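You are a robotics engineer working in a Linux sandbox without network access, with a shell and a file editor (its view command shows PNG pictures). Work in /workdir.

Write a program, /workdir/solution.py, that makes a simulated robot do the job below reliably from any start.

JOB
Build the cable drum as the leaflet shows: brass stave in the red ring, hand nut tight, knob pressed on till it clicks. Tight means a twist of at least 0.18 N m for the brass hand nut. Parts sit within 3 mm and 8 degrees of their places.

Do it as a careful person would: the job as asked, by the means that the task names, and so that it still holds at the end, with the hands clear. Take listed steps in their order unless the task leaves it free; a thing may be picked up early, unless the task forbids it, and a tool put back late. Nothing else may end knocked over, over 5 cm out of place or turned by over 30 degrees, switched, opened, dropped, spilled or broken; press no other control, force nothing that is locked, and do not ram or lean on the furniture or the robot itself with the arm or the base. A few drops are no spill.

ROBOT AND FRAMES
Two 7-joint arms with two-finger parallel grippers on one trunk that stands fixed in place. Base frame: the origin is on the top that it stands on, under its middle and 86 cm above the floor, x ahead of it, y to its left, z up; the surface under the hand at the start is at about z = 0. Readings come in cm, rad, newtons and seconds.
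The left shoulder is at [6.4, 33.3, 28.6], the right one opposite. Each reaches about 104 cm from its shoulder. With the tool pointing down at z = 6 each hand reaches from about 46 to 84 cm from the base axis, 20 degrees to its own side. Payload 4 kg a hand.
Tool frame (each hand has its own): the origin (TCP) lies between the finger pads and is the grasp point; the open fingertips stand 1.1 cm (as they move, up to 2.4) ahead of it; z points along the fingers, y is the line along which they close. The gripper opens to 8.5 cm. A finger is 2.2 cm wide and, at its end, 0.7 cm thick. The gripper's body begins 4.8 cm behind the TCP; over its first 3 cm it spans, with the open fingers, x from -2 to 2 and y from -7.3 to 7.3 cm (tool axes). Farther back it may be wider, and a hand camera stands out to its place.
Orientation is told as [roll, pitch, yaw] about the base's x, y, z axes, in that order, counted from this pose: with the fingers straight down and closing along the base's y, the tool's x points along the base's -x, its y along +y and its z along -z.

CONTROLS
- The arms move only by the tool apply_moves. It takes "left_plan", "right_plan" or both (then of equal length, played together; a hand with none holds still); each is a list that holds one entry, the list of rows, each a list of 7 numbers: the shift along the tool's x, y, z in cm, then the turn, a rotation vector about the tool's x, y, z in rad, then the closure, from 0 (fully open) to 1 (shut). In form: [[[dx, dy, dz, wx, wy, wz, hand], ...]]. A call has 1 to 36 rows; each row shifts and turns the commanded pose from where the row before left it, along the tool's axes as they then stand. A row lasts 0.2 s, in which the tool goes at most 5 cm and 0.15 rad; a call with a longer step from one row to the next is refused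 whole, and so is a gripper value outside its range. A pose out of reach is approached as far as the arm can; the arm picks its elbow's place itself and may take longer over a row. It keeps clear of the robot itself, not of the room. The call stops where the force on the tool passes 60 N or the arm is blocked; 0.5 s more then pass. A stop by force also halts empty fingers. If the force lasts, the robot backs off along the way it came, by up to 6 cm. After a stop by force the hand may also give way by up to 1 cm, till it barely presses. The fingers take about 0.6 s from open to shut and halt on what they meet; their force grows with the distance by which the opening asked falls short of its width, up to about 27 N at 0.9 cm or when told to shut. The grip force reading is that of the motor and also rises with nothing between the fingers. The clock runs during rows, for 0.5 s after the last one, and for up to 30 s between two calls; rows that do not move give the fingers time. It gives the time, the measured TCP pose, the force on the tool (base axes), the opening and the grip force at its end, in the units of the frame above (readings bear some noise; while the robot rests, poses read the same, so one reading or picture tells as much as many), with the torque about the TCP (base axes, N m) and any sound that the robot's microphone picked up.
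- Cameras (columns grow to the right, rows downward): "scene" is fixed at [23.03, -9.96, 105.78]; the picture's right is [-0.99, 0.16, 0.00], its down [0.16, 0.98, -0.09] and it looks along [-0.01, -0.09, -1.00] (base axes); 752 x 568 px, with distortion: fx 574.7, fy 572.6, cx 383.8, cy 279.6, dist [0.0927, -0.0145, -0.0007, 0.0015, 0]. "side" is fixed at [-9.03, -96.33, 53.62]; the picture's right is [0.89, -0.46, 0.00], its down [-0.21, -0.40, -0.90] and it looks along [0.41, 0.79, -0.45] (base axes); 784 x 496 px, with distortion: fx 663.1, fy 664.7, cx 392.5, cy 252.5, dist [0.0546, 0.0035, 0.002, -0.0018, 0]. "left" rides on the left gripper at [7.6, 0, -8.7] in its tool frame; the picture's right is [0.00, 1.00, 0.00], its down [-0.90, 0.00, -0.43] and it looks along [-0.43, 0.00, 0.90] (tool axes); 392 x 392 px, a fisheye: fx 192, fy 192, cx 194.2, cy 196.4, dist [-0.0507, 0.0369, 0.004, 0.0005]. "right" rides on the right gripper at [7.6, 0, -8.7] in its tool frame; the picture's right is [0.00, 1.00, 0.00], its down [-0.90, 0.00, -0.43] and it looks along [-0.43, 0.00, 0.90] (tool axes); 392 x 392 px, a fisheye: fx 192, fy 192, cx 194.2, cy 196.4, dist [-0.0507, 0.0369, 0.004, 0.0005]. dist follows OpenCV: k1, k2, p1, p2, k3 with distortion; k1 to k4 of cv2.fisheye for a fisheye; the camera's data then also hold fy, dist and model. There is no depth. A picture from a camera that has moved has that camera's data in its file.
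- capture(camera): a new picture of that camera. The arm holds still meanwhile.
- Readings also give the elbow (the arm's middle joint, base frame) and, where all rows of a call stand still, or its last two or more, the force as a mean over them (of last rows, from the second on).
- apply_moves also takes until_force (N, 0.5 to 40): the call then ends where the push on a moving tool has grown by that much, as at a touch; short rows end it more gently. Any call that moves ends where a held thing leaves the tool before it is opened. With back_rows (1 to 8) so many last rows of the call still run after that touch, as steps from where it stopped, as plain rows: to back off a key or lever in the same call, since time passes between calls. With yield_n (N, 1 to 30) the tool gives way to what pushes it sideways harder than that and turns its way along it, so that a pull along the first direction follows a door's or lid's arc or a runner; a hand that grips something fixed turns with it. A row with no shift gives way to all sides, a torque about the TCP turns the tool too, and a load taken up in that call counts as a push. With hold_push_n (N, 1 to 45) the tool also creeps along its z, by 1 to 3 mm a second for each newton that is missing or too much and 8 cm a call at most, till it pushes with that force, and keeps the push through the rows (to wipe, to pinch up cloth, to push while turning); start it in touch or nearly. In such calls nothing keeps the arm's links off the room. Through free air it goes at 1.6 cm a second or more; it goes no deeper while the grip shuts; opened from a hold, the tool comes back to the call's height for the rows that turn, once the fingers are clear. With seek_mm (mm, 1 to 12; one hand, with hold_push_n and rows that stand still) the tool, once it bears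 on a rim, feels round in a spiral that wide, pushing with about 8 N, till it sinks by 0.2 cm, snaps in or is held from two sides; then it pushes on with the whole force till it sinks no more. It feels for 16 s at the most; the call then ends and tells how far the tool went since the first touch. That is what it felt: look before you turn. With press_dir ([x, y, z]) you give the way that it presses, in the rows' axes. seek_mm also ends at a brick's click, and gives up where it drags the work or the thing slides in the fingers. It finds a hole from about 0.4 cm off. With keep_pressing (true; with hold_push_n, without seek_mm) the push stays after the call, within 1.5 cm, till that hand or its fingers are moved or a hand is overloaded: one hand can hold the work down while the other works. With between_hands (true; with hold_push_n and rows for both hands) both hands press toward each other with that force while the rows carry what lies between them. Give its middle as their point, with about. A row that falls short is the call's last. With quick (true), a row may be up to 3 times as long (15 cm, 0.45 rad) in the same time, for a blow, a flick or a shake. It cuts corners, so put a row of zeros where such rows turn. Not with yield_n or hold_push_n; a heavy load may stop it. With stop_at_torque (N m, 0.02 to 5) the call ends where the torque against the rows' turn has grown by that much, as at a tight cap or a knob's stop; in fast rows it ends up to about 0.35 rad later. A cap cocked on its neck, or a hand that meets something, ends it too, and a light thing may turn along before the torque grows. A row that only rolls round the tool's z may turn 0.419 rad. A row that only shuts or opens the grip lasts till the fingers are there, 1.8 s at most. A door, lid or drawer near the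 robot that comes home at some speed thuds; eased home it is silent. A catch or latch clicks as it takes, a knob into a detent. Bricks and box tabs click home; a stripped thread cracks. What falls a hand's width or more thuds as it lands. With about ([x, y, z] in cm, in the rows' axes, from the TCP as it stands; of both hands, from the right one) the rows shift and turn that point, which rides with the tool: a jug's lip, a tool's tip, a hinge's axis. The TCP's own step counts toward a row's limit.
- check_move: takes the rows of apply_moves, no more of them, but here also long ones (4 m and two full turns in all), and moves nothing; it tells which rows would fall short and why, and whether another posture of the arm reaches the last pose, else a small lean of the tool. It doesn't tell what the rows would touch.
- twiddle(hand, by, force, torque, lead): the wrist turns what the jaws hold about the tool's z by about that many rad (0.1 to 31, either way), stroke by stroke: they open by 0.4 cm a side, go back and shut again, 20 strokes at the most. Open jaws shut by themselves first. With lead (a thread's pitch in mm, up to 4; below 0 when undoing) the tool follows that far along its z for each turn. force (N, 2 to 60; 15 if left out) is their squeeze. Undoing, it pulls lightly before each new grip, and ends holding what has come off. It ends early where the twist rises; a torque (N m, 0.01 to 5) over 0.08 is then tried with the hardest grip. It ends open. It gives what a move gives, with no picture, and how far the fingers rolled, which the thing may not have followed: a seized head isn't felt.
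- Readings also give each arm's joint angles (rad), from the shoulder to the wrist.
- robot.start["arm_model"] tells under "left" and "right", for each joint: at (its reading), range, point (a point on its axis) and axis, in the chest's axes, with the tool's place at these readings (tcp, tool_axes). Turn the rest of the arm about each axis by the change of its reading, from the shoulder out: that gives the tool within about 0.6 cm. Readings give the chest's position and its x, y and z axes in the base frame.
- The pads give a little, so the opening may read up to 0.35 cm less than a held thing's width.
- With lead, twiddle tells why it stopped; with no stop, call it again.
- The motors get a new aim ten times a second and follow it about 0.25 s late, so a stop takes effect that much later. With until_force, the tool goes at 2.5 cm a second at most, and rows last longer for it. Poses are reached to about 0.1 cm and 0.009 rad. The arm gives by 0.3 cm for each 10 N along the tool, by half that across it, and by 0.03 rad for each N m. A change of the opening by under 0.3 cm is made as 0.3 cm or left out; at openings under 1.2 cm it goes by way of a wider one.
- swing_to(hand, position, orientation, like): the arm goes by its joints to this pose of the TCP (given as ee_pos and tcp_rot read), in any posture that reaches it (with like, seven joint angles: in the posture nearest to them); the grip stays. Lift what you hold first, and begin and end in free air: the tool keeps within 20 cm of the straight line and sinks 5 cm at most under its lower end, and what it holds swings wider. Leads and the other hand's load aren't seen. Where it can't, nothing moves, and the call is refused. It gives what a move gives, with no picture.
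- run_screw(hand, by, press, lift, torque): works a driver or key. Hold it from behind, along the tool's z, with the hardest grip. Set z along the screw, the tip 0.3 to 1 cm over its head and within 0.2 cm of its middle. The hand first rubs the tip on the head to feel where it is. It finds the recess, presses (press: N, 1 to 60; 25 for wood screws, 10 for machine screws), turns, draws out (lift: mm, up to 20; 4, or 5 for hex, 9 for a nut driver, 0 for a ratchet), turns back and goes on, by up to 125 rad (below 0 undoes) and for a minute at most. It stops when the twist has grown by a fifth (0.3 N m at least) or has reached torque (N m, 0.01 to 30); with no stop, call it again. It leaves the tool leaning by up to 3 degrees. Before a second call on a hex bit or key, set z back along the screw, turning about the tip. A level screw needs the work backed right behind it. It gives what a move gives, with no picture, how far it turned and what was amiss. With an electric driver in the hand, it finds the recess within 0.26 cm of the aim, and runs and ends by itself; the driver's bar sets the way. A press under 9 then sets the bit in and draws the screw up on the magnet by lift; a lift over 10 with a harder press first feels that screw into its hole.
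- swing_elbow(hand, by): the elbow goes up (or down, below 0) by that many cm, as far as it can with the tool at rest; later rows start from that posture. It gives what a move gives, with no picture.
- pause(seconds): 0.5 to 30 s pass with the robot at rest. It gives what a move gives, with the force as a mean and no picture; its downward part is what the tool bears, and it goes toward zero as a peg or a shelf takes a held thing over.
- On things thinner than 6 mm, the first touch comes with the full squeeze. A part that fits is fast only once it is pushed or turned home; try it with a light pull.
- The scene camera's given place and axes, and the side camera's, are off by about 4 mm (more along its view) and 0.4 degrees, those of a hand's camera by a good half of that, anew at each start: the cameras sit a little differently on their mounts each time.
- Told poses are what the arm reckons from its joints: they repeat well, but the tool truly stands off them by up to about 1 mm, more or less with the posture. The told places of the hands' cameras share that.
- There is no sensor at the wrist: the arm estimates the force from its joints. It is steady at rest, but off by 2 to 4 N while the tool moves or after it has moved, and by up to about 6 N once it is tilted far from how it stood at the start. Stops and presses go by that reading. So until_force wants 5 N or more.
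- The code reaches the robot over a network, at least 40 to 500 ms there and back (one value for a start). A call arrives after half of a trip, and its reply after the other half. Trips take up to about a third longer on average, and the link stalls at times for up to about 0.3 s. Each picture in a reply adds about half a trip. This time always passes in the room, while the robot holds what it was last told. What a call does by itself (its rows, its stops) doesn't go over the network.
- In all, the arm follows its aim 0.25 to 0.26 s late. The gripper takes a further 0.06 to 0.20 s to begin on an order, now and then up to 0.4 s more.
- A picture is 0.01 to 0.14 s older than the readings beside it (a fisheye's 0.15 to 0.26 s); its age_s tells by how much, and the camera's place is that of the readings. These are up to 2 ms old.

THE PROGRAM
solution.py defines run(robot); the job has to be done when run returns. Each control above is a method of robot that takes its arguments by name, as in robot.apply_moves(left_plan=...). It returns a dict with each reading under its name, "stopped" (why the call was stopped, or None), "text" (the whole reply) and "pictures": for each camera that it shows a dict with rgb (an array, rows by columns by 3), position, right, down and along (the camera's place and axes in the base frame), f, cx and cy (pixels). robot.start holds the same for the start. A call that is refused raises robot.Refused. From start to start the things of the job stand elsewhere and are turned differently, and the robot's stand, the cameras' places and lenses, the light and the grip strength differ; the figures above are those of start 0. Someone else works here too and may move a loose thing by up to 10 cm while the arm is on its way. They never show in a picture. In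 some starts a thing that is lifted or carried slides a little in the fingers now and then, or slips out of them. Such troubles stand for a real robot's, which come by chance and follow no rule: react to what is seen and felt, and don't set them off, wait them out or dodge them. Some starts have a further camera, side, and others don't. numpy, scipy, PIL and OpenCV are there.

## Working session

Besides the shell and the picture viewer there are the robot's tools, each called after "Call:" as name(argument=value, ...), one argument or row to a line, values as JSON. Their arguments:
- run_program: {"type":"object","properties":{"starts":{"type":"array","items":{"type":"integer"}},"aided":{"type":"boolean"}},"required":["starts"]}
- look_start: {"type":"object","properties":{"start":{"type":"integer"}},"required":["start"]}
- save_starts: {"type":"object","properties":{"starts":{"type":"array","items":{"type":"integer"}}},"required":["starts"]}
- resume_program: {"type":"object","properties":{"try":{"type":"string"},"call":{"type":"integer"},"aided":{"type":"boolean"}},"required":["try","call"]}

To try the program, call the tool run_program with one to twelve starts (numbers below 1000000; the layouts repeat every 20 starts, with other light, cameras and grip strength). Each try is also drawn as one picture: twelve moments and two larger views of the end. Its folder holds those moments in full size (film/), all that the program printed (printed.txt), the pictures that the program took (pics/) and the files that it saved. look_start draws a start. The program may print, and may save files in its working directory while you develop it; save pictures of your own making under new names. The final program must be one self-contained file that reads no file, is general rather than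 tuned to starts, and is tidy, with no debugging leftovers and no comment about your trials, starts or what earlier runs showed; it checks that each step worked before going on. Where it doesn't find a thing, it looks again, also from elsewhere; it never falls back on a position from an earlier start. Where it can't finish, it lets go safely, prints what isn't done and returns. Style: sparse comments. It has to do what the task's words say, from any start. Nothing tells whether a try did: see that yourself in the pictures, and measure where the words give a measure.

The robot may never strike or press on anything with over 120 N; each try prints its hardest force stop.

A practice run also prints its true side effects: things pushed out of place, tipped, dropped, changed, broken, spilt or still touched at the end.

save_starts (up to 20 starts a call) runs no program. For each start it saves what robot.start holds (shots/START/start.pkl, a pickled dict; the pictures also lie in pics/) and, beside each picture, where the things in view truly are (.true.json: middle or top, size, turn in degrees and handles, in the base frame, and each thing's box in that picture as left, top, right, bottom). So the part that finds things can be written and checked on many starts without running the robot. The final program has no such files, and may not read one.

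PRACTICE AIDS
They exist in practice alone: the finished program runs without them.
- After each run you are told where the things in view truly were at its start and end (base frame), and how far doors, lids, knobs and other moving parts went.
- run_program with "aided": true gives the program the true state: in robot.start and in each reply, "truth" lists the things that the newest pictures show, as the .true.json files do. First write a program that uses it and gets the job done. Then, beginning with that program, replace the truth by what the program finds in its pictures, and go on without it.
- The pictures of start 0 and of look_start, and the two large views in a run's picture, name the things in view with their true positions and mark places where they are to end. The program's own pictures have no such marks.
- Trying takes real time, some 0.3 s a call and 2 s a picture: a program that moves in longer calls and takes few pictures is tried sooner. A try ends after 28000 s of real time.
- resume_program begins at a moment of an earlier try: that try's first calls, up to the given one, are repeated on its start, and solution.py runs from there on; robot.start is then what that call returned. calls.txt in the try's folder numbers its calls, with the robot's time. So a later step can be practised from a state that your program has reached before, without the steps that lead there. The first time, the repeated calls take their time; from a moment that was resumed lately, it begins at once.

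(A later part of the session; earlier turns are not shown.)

```bash
cd /workdir && cat src/90_job.py
```

```text
# ---------------------------------------------------------------- the job

ATTEMPTS = 12
NUDGES = sorted(itertools.product((0, 1, -1, 2, -2, 3, -3), (0, 1, -1, 2, -2), (0, 1, -1, 2, -2)),
                key=lambda nudge: np.square(nudge) @ (1, 1.5, 0.8))  # across the fingers, along them, about the axis
LEAD_MM, TWIST_AIM, TWIST_TIGHT, TWIST_LOOSE = 1.25, 0.36, 0.27, 0.12


class Job(Bench):
    def __init__(self, robot):
        super().__init__(robot)
        self.failed, self.lost, self.retreat = [], None, None

    def switch_to(self, hand):
        if hand is not self.hand:
            self.park(self.hand)
            self.hand = hand
            if hand is not self.worker:
                with suppress(Unreachable):
                    self.calibrate(self.looks_at(self.base.pose[:3, 3] + EZ, 3))

    def around_part(self, part, hand=None):
        """What a hand has to keep clear of in taking the part. An idle hand counts on the other making way."""
        hand = hand or self.hand
        things = self.obstacles() if hand is self.hand else self.known() + self.room
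        return [thing for thing in things if thing is not part]

    def close_in(self, part, plan):
        """Comes down over a loose part as planned, and gives it as it is seen from there."""
        hand, tool = self.hand, plan.grip.poses[plan.turn]
        hand.open_to(plan.grip.opening)
        self.go_to_first(hand, [plan.posture])
        shots = [self.look()]
        if self.drum_is_gone(shots[0]):
            if self.find_drum() > 0.5:
                raise Trouble('the drum has been moved')
            self.go_to_first(hand, [plan.posture])
        self.loose.remove(part)
        self.lost = part = Thing(part.body, plan.pose)
        self.retreat = (plan.pose @ tool)[:3, 3] + plan.way
        for last in (False, True):
            if last:
                hand.ease(shifted(part.pose @ tool, plan.way[2]))
                shots.append(self.look())
            part = self.sight_part(part, shots)
            if last and part.body is SPROCKET and not hexagon_agrees(part.pose, shots[-1]):
                part = Thing(SPROCKET, part.pose @ spin(np.pi / 6))
            if apart(part.pose @ tool, plan.pose @ tool)[0] > 0.5 or apart(part.pose, plan.pose)[1] > 0.2:
                self.loose.insert(0, part)
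                self.lost = None
                raise Trouble(f'the {part.body.name} does not lie as was thought')
        return part

    def take(self, part, plan):
        """Takes a loose part as planned and lifts it."""
        hand, grip = self.hand, plan.grip
        part = self.close_in(part, plan)
        goal = part.pose @ grip.poses[plan.turn]
        self.failed.append(goal)
        self.taken.append(part)
        hand.ease(shifted(goal, plan.way[1]))
        hand.glide(goal, pace=0.5, until_force=TOUCH)
        if apart(hand.pose, goal)[0] > 0.45:
            raise Trouble(f'the fingers do not get round the {part.body.name}')
        hand.open_to(0)
        if not -0.3 < hand.gap - grip.width < 0.18:
            hand.open_to(grip.opening)
            raise Trouble(f'the fingers did not close well on the {part.body.name}')
        held = inverse(hand.pose) @ part.pose
        held[1, 3] = (inverse(goal) @ part.pose)[1, 3]
        hand.load, self.lost = Thing(part.body, held), None
        self.failed.pop()
        self.back_off()

    def back_off(self):
        """Leaves by the way that the hand came down."""
        hand, way, self.retreat = self.hand, self.retreat, None
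        height = hand.pose[2, 3]
        if way is not None and height < way[-1, 2] - 0.3:
            ahead = way[way[:, 2] > height + 0.3] - [np.interp(height, way[:, 2], line) for line in way.T]
            stopped = hand.glide(*(shifted(hand.pose, shift) for shift in ahead[[0, -1]]), pace=1.5)
            if stopped:
                raise Trouble(f'the hand was stopped on its way up: {stopped}')

    def let_go(self):
        """Opens a little and leaves. The part counts as lost till it has been seen again."""
        hand = self.hand
        self.lost, hand.load = hand.held, None
        hand.open_to(hand.gap + 0.9)
        self.back_off()

    def lay_down(self):
        """Lays the load on a free place, if possible so that it can go to its seat from there."""
        hand, load, spots = self.hand, self.hand.load, self.free_spots(self.hand.load.body)
        for height in (0.0, 0.3):
            spots = [spot + height * EZ for spot in spots]
            options = list(layings(hand, self.obstacles(), spots, hand.pose, load, hand.gap))
            if options:
                break
        things, step = self.known() + self.room, step_for(load.body)
        handy = (option for option in options
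                 if plan_to_seat(self.worker, things, self.base, step, Thing(load.body, option[0] @ load.pose), []))
        for tool, way, posture in itertools.chain(handy, options):
            with suppress(Unreachable):
                self.go_to_first(hand, [posture])
                self.retreat = tool[:3, 3] + way
                hand.glide(shifted(tool, way[1]), raised(tool, -0.5), pace=0.5, until_force=TOUCH)
                return self.let_go()
        raise Impasse(f'there is no place to lay the {hand.load.body.name} down')

    def drag(self, part, plan, shift):
        """Slides a loose part along the bench under the shut fingers."""
        hand, part = self.hand, self.close_in(part, plan)
        goal = part.pose @ plan.grip.poses[plan.turn]
        hand.open_to(0)
        hand.glide(shifted(goal, plan.way[1]), raised(goal, -0.5), pace=0.2, until_force=TOUCH - 2)
        self.lost, pressing = Thing(part.body, shifted(part.pose, shift)), raised(hand.pose, -0.25)
        hand.glide(pressing, shifted(pressing, shift), pace=0.5, until_force=3 * TOUCH)
        self.back_off()

    def make_room(self, part):
        """Moves the part or one of its neighbours to a free place, or else slides the part into the open."""
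        gaps = {other: other.distance(carry(part.pose, part.body.hull)).min() for other in self.loose}
        neighbours = sorted((other for other in gaps if other is not part and gaps[other] < 6), key=gaps.get)
        for thing in [part] + neighbours[:3]:
            spots = self.free_spots(thing.body)
            for hand in (self.worker, self.other(self.worker)):
                plan = plan_to_move(hand, self.around_part(thing, hand), self.base, thing, spots, self.failed)
                if plan and hand is not self.hand:
                    self.switch_to(hand)
                    plan = plan_to_move(hand, self.around_part(thing), self.base, thing, spots, self.failed)
                if plan:
                    self.take(thing, plan)
                    return self.lay_down()
        self.switch_to(self.worker)
        planned = plan_to_drag(self.hand, self.around_part(part), self.base, part)
        if planned:
            return self.drag(part, *planned)
        raise Impasse(f'neither hand can take the {part.body.name}')

    def fetch(self, step):
        """Takes the step's part. Where that needs room first, makes room and leaves the hand empty."""
        self.switch_to(self.worker)
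        parts, plans = [part for part in self.loose if part.body is step.body], []
        for part in parts:
            plan = plan_to_seat(self.hand, self.around_part(part), self.base, step, part, self.failed)
            if plan:
                plans.append((plan, part))
            if plan and (plan.cost < 3 or tilt(part.pose) > 0.1):
                return self.take(part, plan)
            if not plan and self.base.distance(part.middle) < 2:
                return self.make_room(part)
        if plans:
            return self.take(*min(plans, key=lambda pair: pair[0].cost)[::-1])
        return self.make_room(parts[0])

    def aim(self):
        """Corrects the load's place and the drum's from one picture. Gives how well it shows each."""
        shot = self.look()
        return self.sight_load(shot), self.sight_drum(shot, [self.hand.held])

    def hover_over(self, step):
        """Brings the load above its seat. Gives the seat, turned as the hand can best reach it."""
        hand, seats, searched = self.hand, step.seat @ SPINS[::TURNS // step.folds], False
        for _ in range(4):
            before = self.base.pose @ inverse(hand.load.pose)
            tools = self.base.pose @ seats @ inverse(hand.load.pose)
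            options = seatings(hand, self.obstacles(), self.base, step, tools, hand.gap)
            _, index, _ = options[self.go_to_first(hand, [posture for _, _, posture in options])]
            if not self.aim()[1] and not searched:
                searched = True
                self.find_drum()
            elif np.less(apart(before, self.base.pose @ inverse(hand.load.pose)), (0.5, 0.1)).all():
                return seats[index]
        raise Trouble(f'the {step.body.name} cannot be lined up')

    def lower(self, step):
        """Lowers the load along its guide to its seat, feeling about where it is blocked. False if it stays blocked."""
        hand, seat, height = self.hand, self.hover_over(step), step.mouth
        along = unit(hand.pose[:3, 1] * (1, 1, 0))
        across = np.cross(EZ, along)

        def tool_at(rise, nudge=(0, 0, 0)):
            pose = self.base.pose @ seat @ spin(nudge[2] * step.play) @ inverse(hand.load.pose)
            return shifted(pose, 0.1 * (nudge[0] * across + nudge[1] * along) + rise * EZ)

        self.retreat = np.array([tool_at(rise)[:3, 3] for rise in (0, step.hover)])
        least, nudges = np.inf, NUDGES[:1]
        while nudges:
            nudge = nudges.pop(0)
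            hand.ease(tool_at(height + 0.7))
            if self.aim()[0] < 0.2 and least < np.inf:
                raise Trouble(f'the {step.body.name} has shifted in the fingers')
            hand.glide(tool_at(height + 0.3, nudge), pace=0.2, until_force=TOUCH)
            hand.glide(tool_at(-0.5, nudge), pace=0.3, until_force=TOUCH - 1)
            if not hand.holds:
                raise Trouble(f'the {step.body.name} slipped')
            height = hand.held.pose[2, 3] - seat[2, 3]
            if height < step.catch:
                return True
            if height < least - 0.6:
                keyed = step.play and height < step.catch + 0.9
                least, nudges = height, [nudge for nudge in NUDGES if keyed or not nudge[2]][:20]
        return False

    def seat(self, step):
        if not self.lower(step):
            self.back_off()
            self.find_drum()
            if not self.lower(step):
                raise Trouble(f'the {step.body.name} does not go on')
        self.let_go()

    def drum_with(self, steps):
        return Thing(reduce(lambda body, step: body.joined(step.body, step.seat[:3, 3]), steps, BASE), self.base.pose)

    def on_its_seat(self, step):
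        """Looks whether the part sits where it should. If it is stuck higher on its guide, it counts as loose again."""
        body, yaw = step.body, heading(inverse(self.base.pose) @ self.lost.pose)
        shots, enough = [self.look()], 0.42 if body in (FLANGE, SPROCKET) else 0.3
        while True:
            self.sight_drum(shots[-1], [Thing(body, self.base.pose @ step.seat @ spin(yaw))])
            seat = raised(self.base.pose @ step.seat @ spin(yaw), step.early)
            sags = [seat @ frame(rot=turn(EY * angle)) for angle in ((0, 0.12, 0.24) if body is CRANK else (0,))]
            home = best_on_guide(body, sags, shots, self.base)
            rises = np.outer(np.arange(0.6, step.mouth + 0.7, 0.1), EZ)
            higher = best_on_guide(body, [slide(body, seat, shots, rises, [self.base])[0]], shots, self.base)
            stuck = higher[0].pose[2, 3] > seat[2, 3] + 0.5 and higher[1] > max(home[1] + 0.06, 0.3)
            if home[1] > enough + 0.06 * (len(shots) == 1) and not stuck:
                self.seated.append(step)
                self.base, self.lost = self.drum_with(self.seated), None
                return True
            if len(shots) > 1:
                break
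            shots += self.looks_at(seat[:3, 3], 2)
        if stuck:
            self.lost = None
            self.loose.insert(0, higher[0])
        return False

    def check_staves(self):
        """Before the flange covers them, puts back the staves that no longer stand in their holes."""
        flange = next(part for part in self.loose if part.body is FLANGE)
        if self.base.distance(flange.middle) < 2:
            self.make_room(flange)
            raise Trouble('the top flange lay on the staves')
        shots = self.looks_at(self.base.pose[:3, 3] + 4 * EZ, 2, SLANT)
        if not self.sight_drum(shots[-1]):
            self.find_drum()
            shots = self.looks_at(self.base.pose[:3, 3] + 4 * EZ, 2, SLANT)
        missing = [step for step in self.seated if step.body in STAVES and best_on_guide(
            step.body, [self.base.pose @ step.seat], shots, self.drum_with(set(self.seated) - {step}))[1] < 0.3]
        self.seated = [step for step in self.seated if step not in missing]
        self.base = self.drum_with(self.seated)
        for step in missing:
            self.lost = Thing(step.body, self.base.pose @ step.seat)
            self.install(step)

    def recover(self):
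        """Gets the hand clear and empty after a mishap."""
        hand = self.hand
        if hand.load:
            self.link.call('pause', seconds=1.0)
        if hand.load and not hand.holds:
            self.lost, hand.load = hand.held, None
        self.back_off()
        if hand.load:
            self.lay_down()

    def install(self, step):
        """Fetches and seats the step's part, again and again if need be, till it is seen on its seat."""
        self.failed, self.link.sounds = [], ''
        reason, recounted = f'the {step.body.name} does not stay on its seat', False
        for _ in range(ATTEMPTS):
            try:
                self.recover()
                if self.lost and self.lost.body is step.body:
                    over_seat = np.hypot(*local(self.base.pose @ step.seat, self.lost.pose[:3, 3])[:2]) < 1.5
                    if over_seat and self.on_its_seat(step):
                        return
                if self.lost:
                    self.loose.insert(0, self.search(self.lost))
                    self.lost = None
                if len(self.failed) == 2 and not recounted:
                    recounted = True
                    self.recount(self.failed[-1][:3, 3])
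                if step.body is FLANGE:
                    self.check_staves()
                self.fetch(step)
                if self.hand.load:
                    self.seat(step)
            except Impasse:
                raise
            except Trouble as trouble:
                reason = str(trouble)
        raise Impasse(reason)

    def upright_over(self, point, gap):
        """Goes above a point of the drum, free to roll clockwise. Gives the pose with the fingertips at that point."""
        hand, balls, rolls = self.hand, sweep_balls(gap), np.linspace(0, 2.5, 6)
        sign = np.sign(hand.arm.axes[6] @ hand.arm.home_tool[:3, 2])
        hand.open_to(gap)
        for searched in (False, True):
            things = self.obstacles()
            goals = frame(carry(self.base.pose, point)) @ SPINS @ frame(EZ * tip_depth(gap), TOOL_DOWN)
            tight = np.min([hand_clearance(things[:-1], goals @ spin(roll), balls) for roll in rolls], 0) < 0.5
            options = sorted(hand.options(things, shifted(goals, 4.5 * EZ), 10.0 * tight, balls, 0.5),
                             key=lambda option: option[0] + abs(option[2][6] + sign * rolls.mean()))
            self.go_to_first(hand, [posture for _, _, posture in options])
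            if self.sight_drum(self.look()) or searched:
                break
            self.find_drum()
        upright = swing(hand.pose[:3, 2], -EZ) @ hand.pose[:3, :3]
        return frame(carry(self.base.pose, point) + EZ * tip_depth(gap), upright)

    def touch_top(self, step):
        """Rests the shut fingers on the step's part. Gives how far it stands above its seat."""
        level = self.upright_over(step.seat[:3, 3] + EZ * step.body.height, 0.0)
        self.hand.ease(raised(level, step.catch + 0.4))
        self.hand.glide(raised(level, -0.6), pace=0.2, until_force=TOUCH - 2)
        return self.hand.pose[2, 3] - level[2, 3]

    def nip_up(self, opening):
        """Turns the nut on in small steps while pressing the drum to the bench. Gives the twist that it bore twice."""
        hand, twists = self.hand, []
        for push in (12, 12, 14, 16):
            free, most = hand.twist, 0.0
            hand.open_to(0)
            for _ in range(10):
                hand.follow([hand.pose @ spin(0.05)] * 3, hold_push_n=push, keep_pressing=True)
                grown = hand.twist - free
                if grown > TWIST_AIM or TWIST_TIGHT < grown < most:
                    break
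                most = max(most, grown)
            held = hand.twist
            hand.open_to(opening)
            twists.append(held - hand.twist)
            if len(twists) > 1 and (min(twists[-2:]) >= TWIST_TIGHT or max(twists) < TWIST_LOOSE):
                break
        return min(twists[-2:])

    def tighten(self, step):
        """Runs the nut down its thread and nips it up."""
        hand, opening, down, twist = self.hand, step.width + 1.2, False, 0.0
        for _ in range(12):
            hand.ease(self.upright_over(step.seat[:3, 3] + 0.5 * EZ, opening))
            if down:
                twist = self.nip_up(opening)
                down = twist > TWIST_LOOSE
            else:
                down = self.link.call('twiddle', hand=hand.side, by=31.0, lead=LEAD_MM, torque=0.08)
            hand.glide(raised(hand.pose, 4.5))
            if twist >= TWIST_TIGHT:
                break
        else:
            raise Impasse('the hand nut does not come tight')
        rise = self.touch_top(step)
        hand.glide(raised(hand.pose, 4.5))
        if rise > 0.3:
            raise Impasse('the hand nut binds above its seat')
        self.sight_crank()

    def sight_crank(self):
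        """Turns the drum's frame with the crank, which has play on its hexagon till the nut clamps it."""
        crank = self.base.pose @ step_for(CRANK).seat
        shots = self.looks_at(carry(crank, EX * CRANK_THROW / 2), 2)
        nut = [Thing(NUT, self.base.pose @ step_for(NUT).seat)]
        guesses = [slide(CRANK, crank @ spin(a), shots, window(0.3, 0.15), nut) for a in np.linspace(-0.3, 0.3, 21)]
        found = fit(CRANK, max(guesses, key=merit_of)[0], shots, FLAT, others=nut)
        if found.support > DRUM_SEEN:
            self.base = Thing(self.base.body, found.pose @ inverse(step_for(CRANK).seat))

    def press_on(self, step):
        hand = self.hand

        def clicked():
            return 'snap' in self.link.sounds or 'click' in self.link.sounds

        self.touch_top(step)
        for force in (15, 25, 35, 45):
            if not clicked():
                hand.follow([hand.pose] * 6, hold_push_n=force)
        if not clicked():
            hand.glide(raised(hand.pose, -1.6), pace=0.1)
        hand.glide(raised(hand.pose, 4.5))
        if not clicked():
            raise Impasse('the knob does not click')

    def withdraw(self):
        """Leaves the hand empty and clear of the work."""
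        hand = self.hand
        with suppress(Trouble):
            self.recover()
        with suppress(Trouble):
            if hand.load:
                self.retreat = hand.pose[:3, 3] - np.outer((30, 0), EZ)
                hand.glide(raised(hand.pose, -30), until_force=TOUCH)
                self.let_go()
            hand.ease(raised(hand.pose, 6))


def run(robot):
    job, undone = Job(robot), list(STEPS)
    try:
        job.take_stock()
        for step in STEPS:
            job.install(step)
            if step.body is NUT:
                job.tighten(step)
            if step.body is KNOB:
                job.press_on(step)
            undone.remove(step)
    except Trouble as trouble:
        print(f'Stopped: {trouble}. Not done: ' + ', '.join(step.body.name for step in undone) + '.')
    job.withdraw()
```

```bash
cd /workdir && cat w/s6.py w/s2.py w/x4.py w/t9.py w/ed.py; ls runs | tail -5
```

```text
import pickle,numpy as np
from sol import *
np.set_printoptions(precision=2,suppress=True,linewidth=220)
class Rb:
    def __init__(s,st): s.start=st
def feats(arm,a,b):
    T=arm.tool(np.linspace(a,b,41)); u=T[:,2,:3]; ang=lambda x,y:np.degrees(np.arccos(np.clip(x@y,-1,1)))
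    a0,a1=ang(u,u[0]),ang(u,u[-1]); e=a0[-1]
    sl=np.array([between(T[0],T[-1],t)[2,:3] for t in np.linspace(0,1,41)])
    z=T[:,:3,2]
    return dict(end=e,max0=a0.max(),over=a0.max()-e,near=np.minimum(a0,a1).max(),ell=(a0+a1).max()-e,slerp=np.degrees(np.arccos(np.clip((u*sl).sum(1),-1,1))).max(),dq=np.abs(b-a).max())
if __name__=='__main__':
    rows=[]
    for s in (4,12,14):
        st,_=pickle.load(open(f'runs/024_start{s}/rec.pkl','rb')); arm=Hand(Link(Rb(st)),'left').arm
        for tag,a,b,ex,end,holds in pickle.load(open(f'runs/024_start{s}/sw.pkl','rb')):
            if s!=4 and tag[0]!='r': continue
            rows.append((99 if ex is None else ex,s,tag,feats(arm,a,b)))
    for ex,s,tag,f in sorted(rows,key=lambda r:r[3]['over']): print('%4.1f'%ex,s,tag,' '.join(f'{k} {v:.0f}' if k!='dq' else f'{v:.1f}' for k,v in f.items()))
import pickle,numpy as np
from sol import *
np.set_printoptions(precision=2,suppress=True,linewidth=220)
D=pickle.load(open('/workdir/w/swings.pkl','rb')); F=[]
class Rb:
    def __init__(s,st): s.start=st
for name,(st,rows) in D.items():
    if 'arm_model' not in st: continue
    L=Link(Rb(st)); H={s:Hand(L,s) for s in HANDS}
    for c,k,prev,o in rows:
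        L.readings=prev; h=H[k['hand']]; oth=H[HANDS[k['hand']=='left']]
        if 'like' not in k: continue
        a,b=h.posture,np.array(k['like']); q=np.linspace(a,b,60); T=h.arm.tool(q); tcp=T[:,:3,3]
        bow=np.linalg.norm(tcp-np.linspace(tcp[0],tcp[-1],len(q)),axis=1).max(); dip=min(tcp[0,2],tcp[-1,2])-tcp[:,2].min()
        balls=hand_balls(h.gap)
        tr=h.arm.clearance(TRUNK,q,balls,30).min()+0; 
        P=placed(T,balls); limbs=h.arm.limbs(q)
        f=lambda things,pts,r: min((t.distance(pts)-r).min() for t in things)
        tr=min(f(TRUNK,P,balls[:,3]),f(TRUNK,limbs,LIMB_RADII)); col=f(h.column,P,balls[:,3]); ot=min(f(oth.as_obstacle(),P,balls[:,3]),f(oth.as_obstacle(),limbs,LIMB_RADII))
        zmin=(P[...,2]-balls[:,3]).min(); 
        ang=np.arccos(np.clip(T[:,:3,2]@T[0,:3,2],-1,1)); lean=np.arccos(np.clip(-T[:,2,2],-1,1))
        end=np.array(o[k['hand']+'_joint angles']) if o else b
        F.append(dict(name=name,c=c,hand=k['hand'],ref=o is None,dt=(o['time']-prev['time']) if o else 0,dq=np.abs(b-a).max(),bow=bow,dip=dip,tr=tr,col=col,ot=ot,zmin=zmin,lean=lean.max()-max(lean[0],lean[-1]),miss=np.abs(end-b).max(),grip=prev[k['hand']+'_grasp_force'],a=a,b=b,q6=np.abs(q[:,5]).max(),q4=q[:,3].max(),dist=np.linalg.norm(tcp[0]-tcp[-1])))
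pickle.dump(F,open('/workdir/w/swf.pkl','wb'))
keys='dq bow dip tr col ot zmin lean miss grip dist dt'.split()
for k in keys: print(k,np.percentile([f[k] for f in F],[0,1,10,50,90,99,100]))
for f in F:
    if f['ref'] or f['miss']>.3: print(f['name'],f['c'],f['hand'],f['ref'],' '.join(f'{k} {f[k]:.2f}' for k in keys),'\n   ',f['a'],f['b'])

def _test(R):
    j=Job(R); seed=int(R.start['pictures']['scene']['rgb'].sum()); rng=np.random.default_rng(seed); out=[]
    x=[t for t in R.start['truth'] if t['name']=='flanged drum shaft'][0]['centre'][0]; load=x>34.5
    if load:
        j.take_stock(); _D.step=step_for(SLEEVE); j.fetch(_D.step)
    else: j.get_bearings()
    h=j.hands[0]; arm=h.arm; print('load',h.load and h.load.body.name)
    def timed(tag,b):
        j.link.call('pause',seconds=.5); t=j.link.readings['time']; a=h.posture
        try: s=h.swing(b,arm.tool(b))
        except Trouble: out.append((tag,a,b,None,None,h.holds)); print(tag,'refused',end='; '); return
        ex=j.link.readings['time']-t-np.abs(b-a).max()/.33
        out.append((tag,a,b,ex,h.posture,h.holds)); print(tag,'%.1f/%.2f'%(ex,np.abs(h.posture-b).max()),s and s[:50] or '',end='; ')
    def outward(*qs):
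        d=arm.tool(qs[0])[:2,3]-arm.shoulder[:2]; off=wrap(2.2-np.arctan2(d[1],d[0]))*np.sign(arm.axes[0,2])
        return [np.r_[wrap(q[0]+off),q[1:]] for q in qs]
    def go(q): h.travel(j.obstacles(h)+[UNSEEN],q)
    A=np.array
    cases=[('305',A([1.07,.82,-.17,1.3,.11,1.69,2.03]),A([1.22,.58,-.08,2.15,1.69,.68,-2.54])),('306',A([1.07,.82,-.17,1.3,.11,1.69,2.03]),A([1.22,.41,.39,1.62,.15,.27,.34])),('58',A([.8,.37,-.15,2.36,1.61,.51,.15]),A([1.34,.6,.44,1.98,.67,1.28,-2.47]))]
    try:
        for tag,a,b in cases:
            a,b=outward(a,b)
            with suppress(Trouble): go(a); timed(tag,b)
        for n in range(14):
            a=h.posture
            for _ in range(3000):
                b=A([0,*rng.uniform((0,-.6,1.1,-1.7,.2,-2.6),(.9,.6,2.3,1.7,1.7,2.6))]); b=outward(b)[0]; b[0]+=rng.uniform(-.3,.3)
                q=np.linspace(a,b,30); T=arm.tool(q); tcp=T[:,:3,3]
                bow=np.linalg.norm(tcp-np.linspace(tcp[0],tcp[-1],30),axis=1).max(); dip=min(tcp[0,2],tcp[-1,2])-tcp[:,2].min()
                if bow<15 and dip<3.5 and np.abs(b-a).max()<3.2 and 13<tcp[-1,2]<35 and T[-1,2,2]<-.3 and arm.clearance(j.obstacles(h)+[UNSEEN],q,h.balls).min()>1.8: break
            timed(f'r{n}',b)
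        if not load:
            c=A([t for t in R.start['truth'] if t['name']=='flanged drum shaft'][0]['centre'])
            for z in (16.5,15.6,14.0):
                q=arm.postures(frame((c[0],c[1],z+tip_depth(0)),TOOL_DOWN)[None])[0,0]; h.open_to(0)
                go(q+np.eye(7)[0]*.3); timed(f'shaft{z}',q-np.eye(7)[0]*.3)
    finally: _pickle.dump(out,open('sw.pkl','wb')); print()
_run=_test
from world import *
from mock import Mock
import time
from multiprocessing import Pool
R=pickle.load(open('w/found.pkl','rb'))
def setup(s):
    st,log,S=load(rundir(s)); m=Mock(s); m.r=dict(S[-1].r); b=Job(m); b.link.readings=m.r
    r=R[s]; b.set_room(r['leaflet']); b.base=Thing(BASE,CAL[s][1]); b.hand=b.worker=min(b.hands,key=lambda h:np.linalg.norm(h.arm.shoulder-b.base.middle))
    b.trays=[Thing(STAVE_TRAY,r['trays'][0]),Thing(SMALL_TRAY,r['trays'][1])]; b.shots=csurvey(s)
    b.loose=[Thing(x,r['trays'][0]@frame(a)) for x,a in RACK]+[Thing(x,r[x.name]) for x in (WASHER,FLANGE,CRANK,COLLAR,BEARING,NUT,SPROCKET,KNOB,SLEEVE) if x.name in r]
    return m,b
class Fake(Job):
    def look(s,camera=None): return type('S',(),dict(carrier=s.hand.pose))
    def calibrate(s,shots): pass
    def sight_part(s,part,shots): return part
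    def sight_drum(s,*a): return True
    def drum_is_gone(s,*a): return False
    def sight_crank(s): s.looks_at(carry(s.base.pose@step_for(CRANK).seat,3*EX),2)
    def nip_up(s,o): return .4
    def touch_top(s,step): Job.touch_top(s,step); s.link.sounds+='snap'; return 0
    def sight_load(s,*a): return 1
    def search(s,lost): body=lost.body; s.line+=f'->{s.lost.middle[:2].round()}t{np.degrees(tilt(s.lost.pose)):.0f}'; return Thing(body,raised(s.lost.pose,-lowest(body,s.lost.pose)))
    def on_its_seat(s,step): s.lost=None; s.seated.append(step); s.base=s.drum_with(s.seated); return True
    def check_staves(s): s.looks_at(s.base.pose[:3,3]+4*EZ,2,SLANT)
    def take(s,part,plan):
        g=plan.grip.poses[plan.turn]; s.line+=f' {part.body.name[:3]}{plan.cost:.0f}/{np.degrees(np.arctan2(g[2,0],-g[2,2])):.0f}'+('*' if s.hand is not s.worker else '')+('~' if np.hypot(*plan.way[5,:2])>2 else '')
        s.link.robot.width=plan.grip.width; Job.take(s,part,plan)
    def recover(s):
        Job.recover(s)
_ti=Trouble.__init__
B=[]
def _t(s,m):
    _ti(s,m)
    if 'no clear way' not in m: B[-1].line+=' !'+m
Trouble.__init__=_t
import sol; sol.hexagon_agrees=lambda *a:True
def job(s):
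    m,b=setup(s); b.__class__=Fake; B.append(b); b.line=f'{s:2d}'; t0=time.time(); m.r['stopped']=None
    try:
        for st in STEPS:
            if len(sys.argv)>2 and st.body in (SILVER_STAVE,BRASS_STAVE): b.loose.remove([t for t in b.loose if t.body is st.body][0]); b.lost=None; b.on_its_seat(st); continue
            b.install(st)
            if st.body is NUT: b.tighten(st)
            if st.body is KNOB: b.press_on(st)
    except Trouble as e: b.line+=f' FAIL {e}'
    print(b.line,f'{time.time()-t0:.0f}s sim {m.t:.0f}',flush=True)
if __name__=='__main__':
    ss=eval(sys.argv[1]) if len(sys.argv)>1 else range(20)
    with Pool(2) as p: p.map(job,ss,1)
def sub(f,a,b,c=1):
    f=__import__('glob').glob(f'/workdir/src/{f}*')[0] if f[0].isdigit() else f
    s=open(f).read(); assert a in s,(f,a); open(f,'w').write(s.replace(a,b,c))
def cut(f,a,b,new):
    f=__import__('glob').glob(f'/workdir/src/{f}*')[0] if f[0].isdigit() else f
    s=open(f).read(); i=s.index(a); j=s.index(b,i) if b else len(s); open(f,'w').write(s[:i]+new+s[j:])
024_start12
024_start14
024_start16
024_start2
024_start4
```

```bash
cd /workdir && cat src/10_geom.py
```

```text
"""Builds the cable drum of the leaflet. Lengths are in cm, angles in rad, poses 4x4 matrices."""
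import copy
import itertools
from collections import namedtuple
from contextlib import suppress
from functools import cached_property, lru_cache, reduce
from operator import attrgetter, itemgetter

import cv2
import numpy as np
from scipy import ndimage
from scipy.sparse.csgraph import dijkstra
from scipy.spatial import cKDTree
from scipy.spatial.transform import Rotation

EX, EY, EZ = np.eye(3)
HANDS = ('left', 'right')
cost_of, merit_of = attrgetter('cost'), itemgetter(1)


class Trouble(Exception):
    """A step did not work."""


class Unreachable(Trouble):
    """The arm cannot get there."""


class Impasse(Trouble):
    """Trying again would not help."""


# ---------------------------------------------------------------- geometry

def unit(v):
    return v / (np.linalg.norm(v, axis=-1, keepdims=True) + 1e-12)


def turn(vector):
    return Rotation.from_rotvec(vector).as_matrix()


def turn_vector(rot):
    return Rotation.from_matrix(rot).as_rotvec()


def frame(pos=(0, 0, 0), rot=np.eye(3)):
    pose = np.eye(4)
    pose[:3, :3], pose[:3, 3] = rot, pos
    return pose


def spin(angle):
    return frame(rot=turn(EZ * angle))


def raised(pose, height):
    return frame(EZ * height) @ pose


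def shifted(poses, shifts):
    poses = np.array(poses)
    poses[..., :3, 3] += shifts
    return poses


def inverse(pose):
    return frame(-pose[:3, 3] @ pose[:3, :3], pose[:3, :3].T)


def carry(pose, points):
    return points @ pose[:3, :3].T + pose[:3, 3]


def local(pose, points):
    return (points - pose[:3, 3]) @ pose[:3, :3]


def heading(pose):
    return np.arctan2(pose[1, 0], pose[0, 0])


def tilt(pose):
    return np.arccos(np.clip(pose[2, 2], -1, 1))


def wrap(angle, period=2 * np.pi):
    return (angle + period / 2) % period - period / 2


def polar(radius, angle):
    return np.stack([radius * np.cos(angle), radius * np.sin(angle)], -1)


def around(count, first=0.0):
    return first + np.arange(count) * 2 * np.pi / count


def swing(a, b):
    """The shortest turn that takes direction a to direction b."""
    axis = np.cross(a, b)
    if np.linalg.norm(axis) < 1e-9:
        axis = np.cross(a, EX if abs(a[0]) < 0.9 else EY)
    return turn(unit(axis) * np.arccos(np.clip(a @ b, -1, 1)))


def between(a, b, share):
    rot = a[:3, :3] @ turn(turn_vector(a[:3, :3].T @ b[:3, :3]) * share)
    return frame(a[:3, 3] + (b[:3, 3] - a[:3, 3]) * share, rot)


def apart(a, b):
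    return np.linalg.norm(a[:3, 3] - b[:3, 3]), np.linalg.norm(turn_vector(a[:3, :3].T @ b[:3, :3]))


# ---------------------------------------------------------------- shapes

class Outline:
    """A circle (given its radius) or a star-shaped polygon (given its corners, anticlockwise)."""

    def __init__(self, shape):
        self.round = np.isscalar(shape)
        if self.round:
            self.reach = shape
            angles = around(int(np.clip(shape * 28, 12, 72)))
            self.points, self.normals = polar(shape, angles), polar(1.0, angles)
            return
        corners = np.asarray(shape, float)
        sides = np.roll(corners, -1, 0) - corners
        lengths = np.linalg.norm(sides, axis=1)
        ends = np.cumsum(lengths)

        def walk(count):
            way = (np.arange(count) + 0.5) * ends[-1] / count
            i = np.searchsorted(ends, way)
            return corners[i] + sides[i] * (1 - (ends[i] - way) / lengths[i])[:, None], unit(sides[i])

        self.points, along = walk(6 * int(np.clip(ends[-1] / 1.3, 3, 16)))
        self.normals = along[:, ::-1] * (1, -1)
        bearings = np.arctan2(corners[:, 1], corners[:, 0])
        facing = ((around(720, -np.pi)[:, None] - bearings) % (2 * np.pi)).argmin(1)
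        outward = unit(sides[:, ::-1] * (1, -1))
        self.lines = np.column_stack([outward, (outward * corners).sum(1)])[facing]
        self.reach = np.linalg.norm(corners, axis=1).max()

    def depth(self, xy):
        x, y = xy[..., 0], xy[..., 1]
        inside = self.reach - np.hypot(x, y)
        if self.round:
            return inside
        line = self.lines[np.rint(np.arctan2(y, x) * 360 / np.pi + 360).astype(int) % 720]
        return np.minimum(line[..., 2] - line[..., 0] * x - line[..., 1] * y, inside)

    def grazed(self, eye):
        """Points at which a line of sight from eye touches the outline."""
        if self.round:
            distance = np.hypot(*eye)
            if distance <= self.reach:
                return np.zeros((0, 2))
            side = np.arccos(self.reach / distance)
            return polar(self.reach, np.arctan2(eye[1], eye[0]) + np.array([side, -side]))
        facing = ((eye - self.points) * self.normals).sum(1) > 0
        change = np.flatnonzero(facing != np.roll(facing, -1))
        return (self.points[change] + np.roll(self.points, -1, 0)[change]) / 2


def with_z(xy, z):
    return np.column_stack([xy, np.broadcast_to(z, len(xy))])


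def rim(outline, z, at=(0, 0)):
    return with_z(outline.points + at, z), with_z(outline.normals[:, ::-1] * (-1, 1), 0)


class Tube:
    """An upright prism with an optional bore."""

    def __init__(self, outer, z0, z1, stuff, bore=None, at=(0, 0)):
        self.outer, self.bore = Outline(outer), None if bore is None else Outline(bore)
        self.z0, self.z1, self.at, self.stuff = z0, z1, np.array(at, float), stuff

    def moved(self, shift):
        twin = copy.copy(self)
        twin.at, twin.z0, twin.z1 = self.at + shift[:2], self.z0 + shift[2], self.z1 + shift[2]
        return twin

    @property
    def rims(self):
        return [rim(o, z, self.at) for o in (self.outer, self.bore) if o for z in (self.z0, self.z1)]

    def silhouette(self, eye):
        heights = np.arange(self.z0 + 0.25, self.z1 - 0.2, 0.25)
        feet = self.outer.grazed(eye[:2] - self.at) + self.at
        points = with_z(np.repeat(feet, len(heights), 0), np.tile(heights, len(feet)))
        return points, np.broadcast_to(EZ, points.shape)

    def hides(self, points, ways):
        rise = np.where(np.abs(ways[:, 2]) < 1e-6, 1e-6, ways[:, 2])
        a, b = (self.z0 + 0.01 - points[:, 2]) / rise, (self.z1 - 0.01 - points[:, 2]) / rise
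        near, far = np.maximum(np.minimum(a, b), 0.0), np.minimum(np.maximum(a, b), 1.0)
        start, step = points[:, :2] - self.at, ways[:, :2]
        closest = -(start * step).sum(1) / ((step * step).sum(1) + 1e-9)
        span = self.outer.reach / (np.linalg.norm(step, axis=1) + 1e-9)
        offsets = np.array([0.0] if self.outer.round else [-1, -0.6, -0.3, 0, 0.3, 0.6, 1])
        shares = np.clip(closest[:, None] + span[:, None] * offsets, near[:, None], far[:, None])
        hit = (self.outer.depth(start[:, None] + step[:, None] * shares[..., None]) > 0.03).any(1)
        if self.bore:
            hit &= np.minimum(self.bore.depth(start + step * near[:, None]),
                              self.bore.depth(start + step * far[:, None])) < -0.03
        return hit & (near < far)

    def skin(self, pitch):
        line = np.arange(-self.outer.reach, self.outer.reach, pitch) + pitch / 2
        grid = np.stack(np.meshgrid(line, line), -1).reshape(-1, 2)
        keep = self.outer.depth(grid) > 0.08
        if self.bore:
            keep &= self.bore.depth(grid) < -0.08
        cap = grid[keep] + self.at
        yield with_z(cap, self.z1), np.tile(EZ, (len(cap), 1))
        yield with_z(cap, self.z0), np.tile(-EZ, (len(cap), 1))
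        for z in np.arange(self.z0 + 0.15, self.z1 - 0.05, pitch):
            yield with_z(self.outer.points + self.at, z), with_z(self.outer.normals, 0)

    def hull(self):
        return np.vstack([with_z(self.outer.points + self.at, z) for z in (self.z0, self.z1)])

    def distance(self, points):
        side = -self.outer.depth(points[..., :2] - self.at)
        end = np.maximum(self.z0 - points[..., 2], points[..., 2] - self.z1)
        return np.hypot(np.maximum(side, 0), np.maximum(end, 0)) + np.minimum(np.maximum(side, end), 0)


def directions(count):
    z = 1 - (2 * np.arange(count) + 1) / count
    return with_z(polar(np.sqrt(1 - z * z), np.arange(count) * 2.39996), z)


class Ball:
    rims = []

    def __init__(self, radius, centre, stuff):
        self.radius, self.centre, self.stuff = radius, np.array(centre, float), stuff

    def moved(self, shift):
        return Ball(self.radius, self.centre + shift, self.stuff)

    def silhouette(self, eye):
        sine = self.radius / np.linalg.norm(eye - self.centre)
        rot = swing(EZ, unit(eye - self.centre))
        ring = polar(1.0, around(40))
        points = with_z(ring * np.sqrt(1 - sine ** 2), sine) * self.radius
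        return points @ rot.T + self.centre, with_z(ring[:, ::-1] * (-1, 1), 0) @ rot.T

    def hides(self, points, ways):
        start = points - self.centre
        share = np.clip(-(start * ways).sum(1) / (ways * ways).sum(1), 0, 1)
        return np.linalg.norm(start + ways * share[:, None], axis=1) < self.radius - 0.03

    def skin(self, pitch):
        normals = directions(int(12 * (self.radius / pitch) ** 2))
        yield normals * self.radius + self.centre, normals

    def hull(self):
        return directions(120) * self.radius + self.centre

    def distance(self, points):
        return np.linalg.norm(points - self.centre, axis=-1) - self.radius


class Body:
    """Solids and printed outlines (shape, z, centre). A part's z axis is the one that ends up vertical."""

    def __init__(self, name, solids, marks=()):
        self.name, self.solids, self.marks = name, solids, list(marks)
        rims = [r for s in solids for r in s.rims] + [rim(Outline(r), z, at) for r, z, at in marks]
        self.rims = np.vstack([r[0] for r in rims]), np.vstack([r[1] for r in rims])
        self.hull = np.vstack([s.hull() for s in solids])
        self.middle = (self.hull.min(0) + self.hull.max(0)) / 2
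        self.height = self.hull[:, 2].max()
        self.reach = np.linalg.norm(self.hull - self.middle, axis=1).max()

    def joined(self, other, shift):
        marks = [(shape, z + shift[2], shift[:2] + at) for shape, z, at in other.marks]
        return Body(self.name, self.solids + [s.moved(shift) for s in other.solids], self.marks + marks)

    @cached_property
    def skin(self):
        """Points of the outer surface, their normals and what they are made of."""
        pieces = [(*piece, s.stuff) for s in self.solids for piece in s.skin(max(0.25, self.reach / 14))]
        points, normals = np.vstack([p[0] for p in pieces]), np.vstack([p[1] for p in pieces])
        stuffs = np.concatenate([np.full(len(p[0]), p[2]) for p in pieces])
        outer = self.distance(points + normals * 0.05) > 0
        return points[outer], normals[outer], stuffs[outer]

    def hides(self, points, eye):
        ways = eye - points
        return np.any([s.hides(points, ways) for s in self.solids], 0)

    def edges(self, eye):
        """Points and tangents of the edges that show from eye."""
        lines = [self.rims] + [s.silhouette(eye) for s in self.solids]
        points, tangents = np.vstack([l[0] for l in lines]), np.vstack([l[1] for l in lines])
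        seen = ~self.hides(points, eye)
        return points[seen], tangents[seen]

    def faces(self, eye):
        """The skin that shows from eye."""
        points, normals, stuffs = self.skin
        front = np.flatnonzero((unit(eye - points) * normals).sum(1) > 0.2)
        front = front[~self.hides(points[front], eye)]
        return points[front], normals[front], stuffs[front]

    def distance(self, points):
        return np.min([s.distance(points) for s in self.solids], 0)


class Thing:
    """A body where it stands. The arms keep margin farther away from it than from other things."""

    def __init__(self, body, pose, margin=0.0):
        self.body, self.pose, self.margin = body, pose, margin

    @property
    def middle(self):
        return carry(self.pose, self.body.middle)

    def distance(self, points):
        return self.body.distance(local(self.pose, points))

    def hides(self, points, eye):
        ways = unit(points - eye)
        near = np.linalg.norm(np.cross(ways, self.middle - eye), axis=1) < self.body.reach
        if near.any():
            near[near] = self.body.hides(local(self.pose, points[near]), local(self.pose, eye))
        return near


def clearance(things, centres, radii, limit=3.0, floor=0.0):
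    """The least gap between each set of balls and the floor or the things, up to limit."""
    points, radii = centres.reshape(-1, 3), np.broadcast_to(radii, centres.shape[:-1]).ravel()
    gaps = np.minimum(points[:, 2] - radii - floor, limit)
    if len(points):
        low, high = points.min(0) - radii.max() - limit, points.max(0) + radii.max() + limit
        squares = (points * points).sum(1)
    for thing in things if len(points) else ():
        middle, reach = thing.middle, thing.body.reach + thing.margin
        if (middle > low - reach).all() and (middle < high + reach).all():
            near = np.flatnonzero(squares - 2 * points @ middle + middle @ middle < (reach + radii + limit) ** 2)
            gaps[near] = np.minimum(gaps[near], thing.distance(points[near]) - radii[near] - thing.margin)
    return gaps.reshape(centres.shape[:-1]).min(-1)


def hexagon(across_flats):
    return polar(across_flats / np.sqrt(3), around(6, np.pi / 6))


def box(x0, x1, y0, y1, z0, z1, stuff=0):
    w, d = abs(x1 - x0) / 2, abs(y1 - y0) / 2
    return Tube([(w, d), (-w, d), (-w, -d), (w, -d)], z0, z1, stuff, at=((x0 + x1) / 2, (y0 + y1) / 2))


def rod(start, end, radius, margin=0.0):
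    body = Body('rod', [Tube(radius, 0, np.linalg.norm(np.subtract(end, start)), 0)])
    return Thing(body, frame(start, swing(EZ, unit(np.subtract(end, start)))), margin)
```

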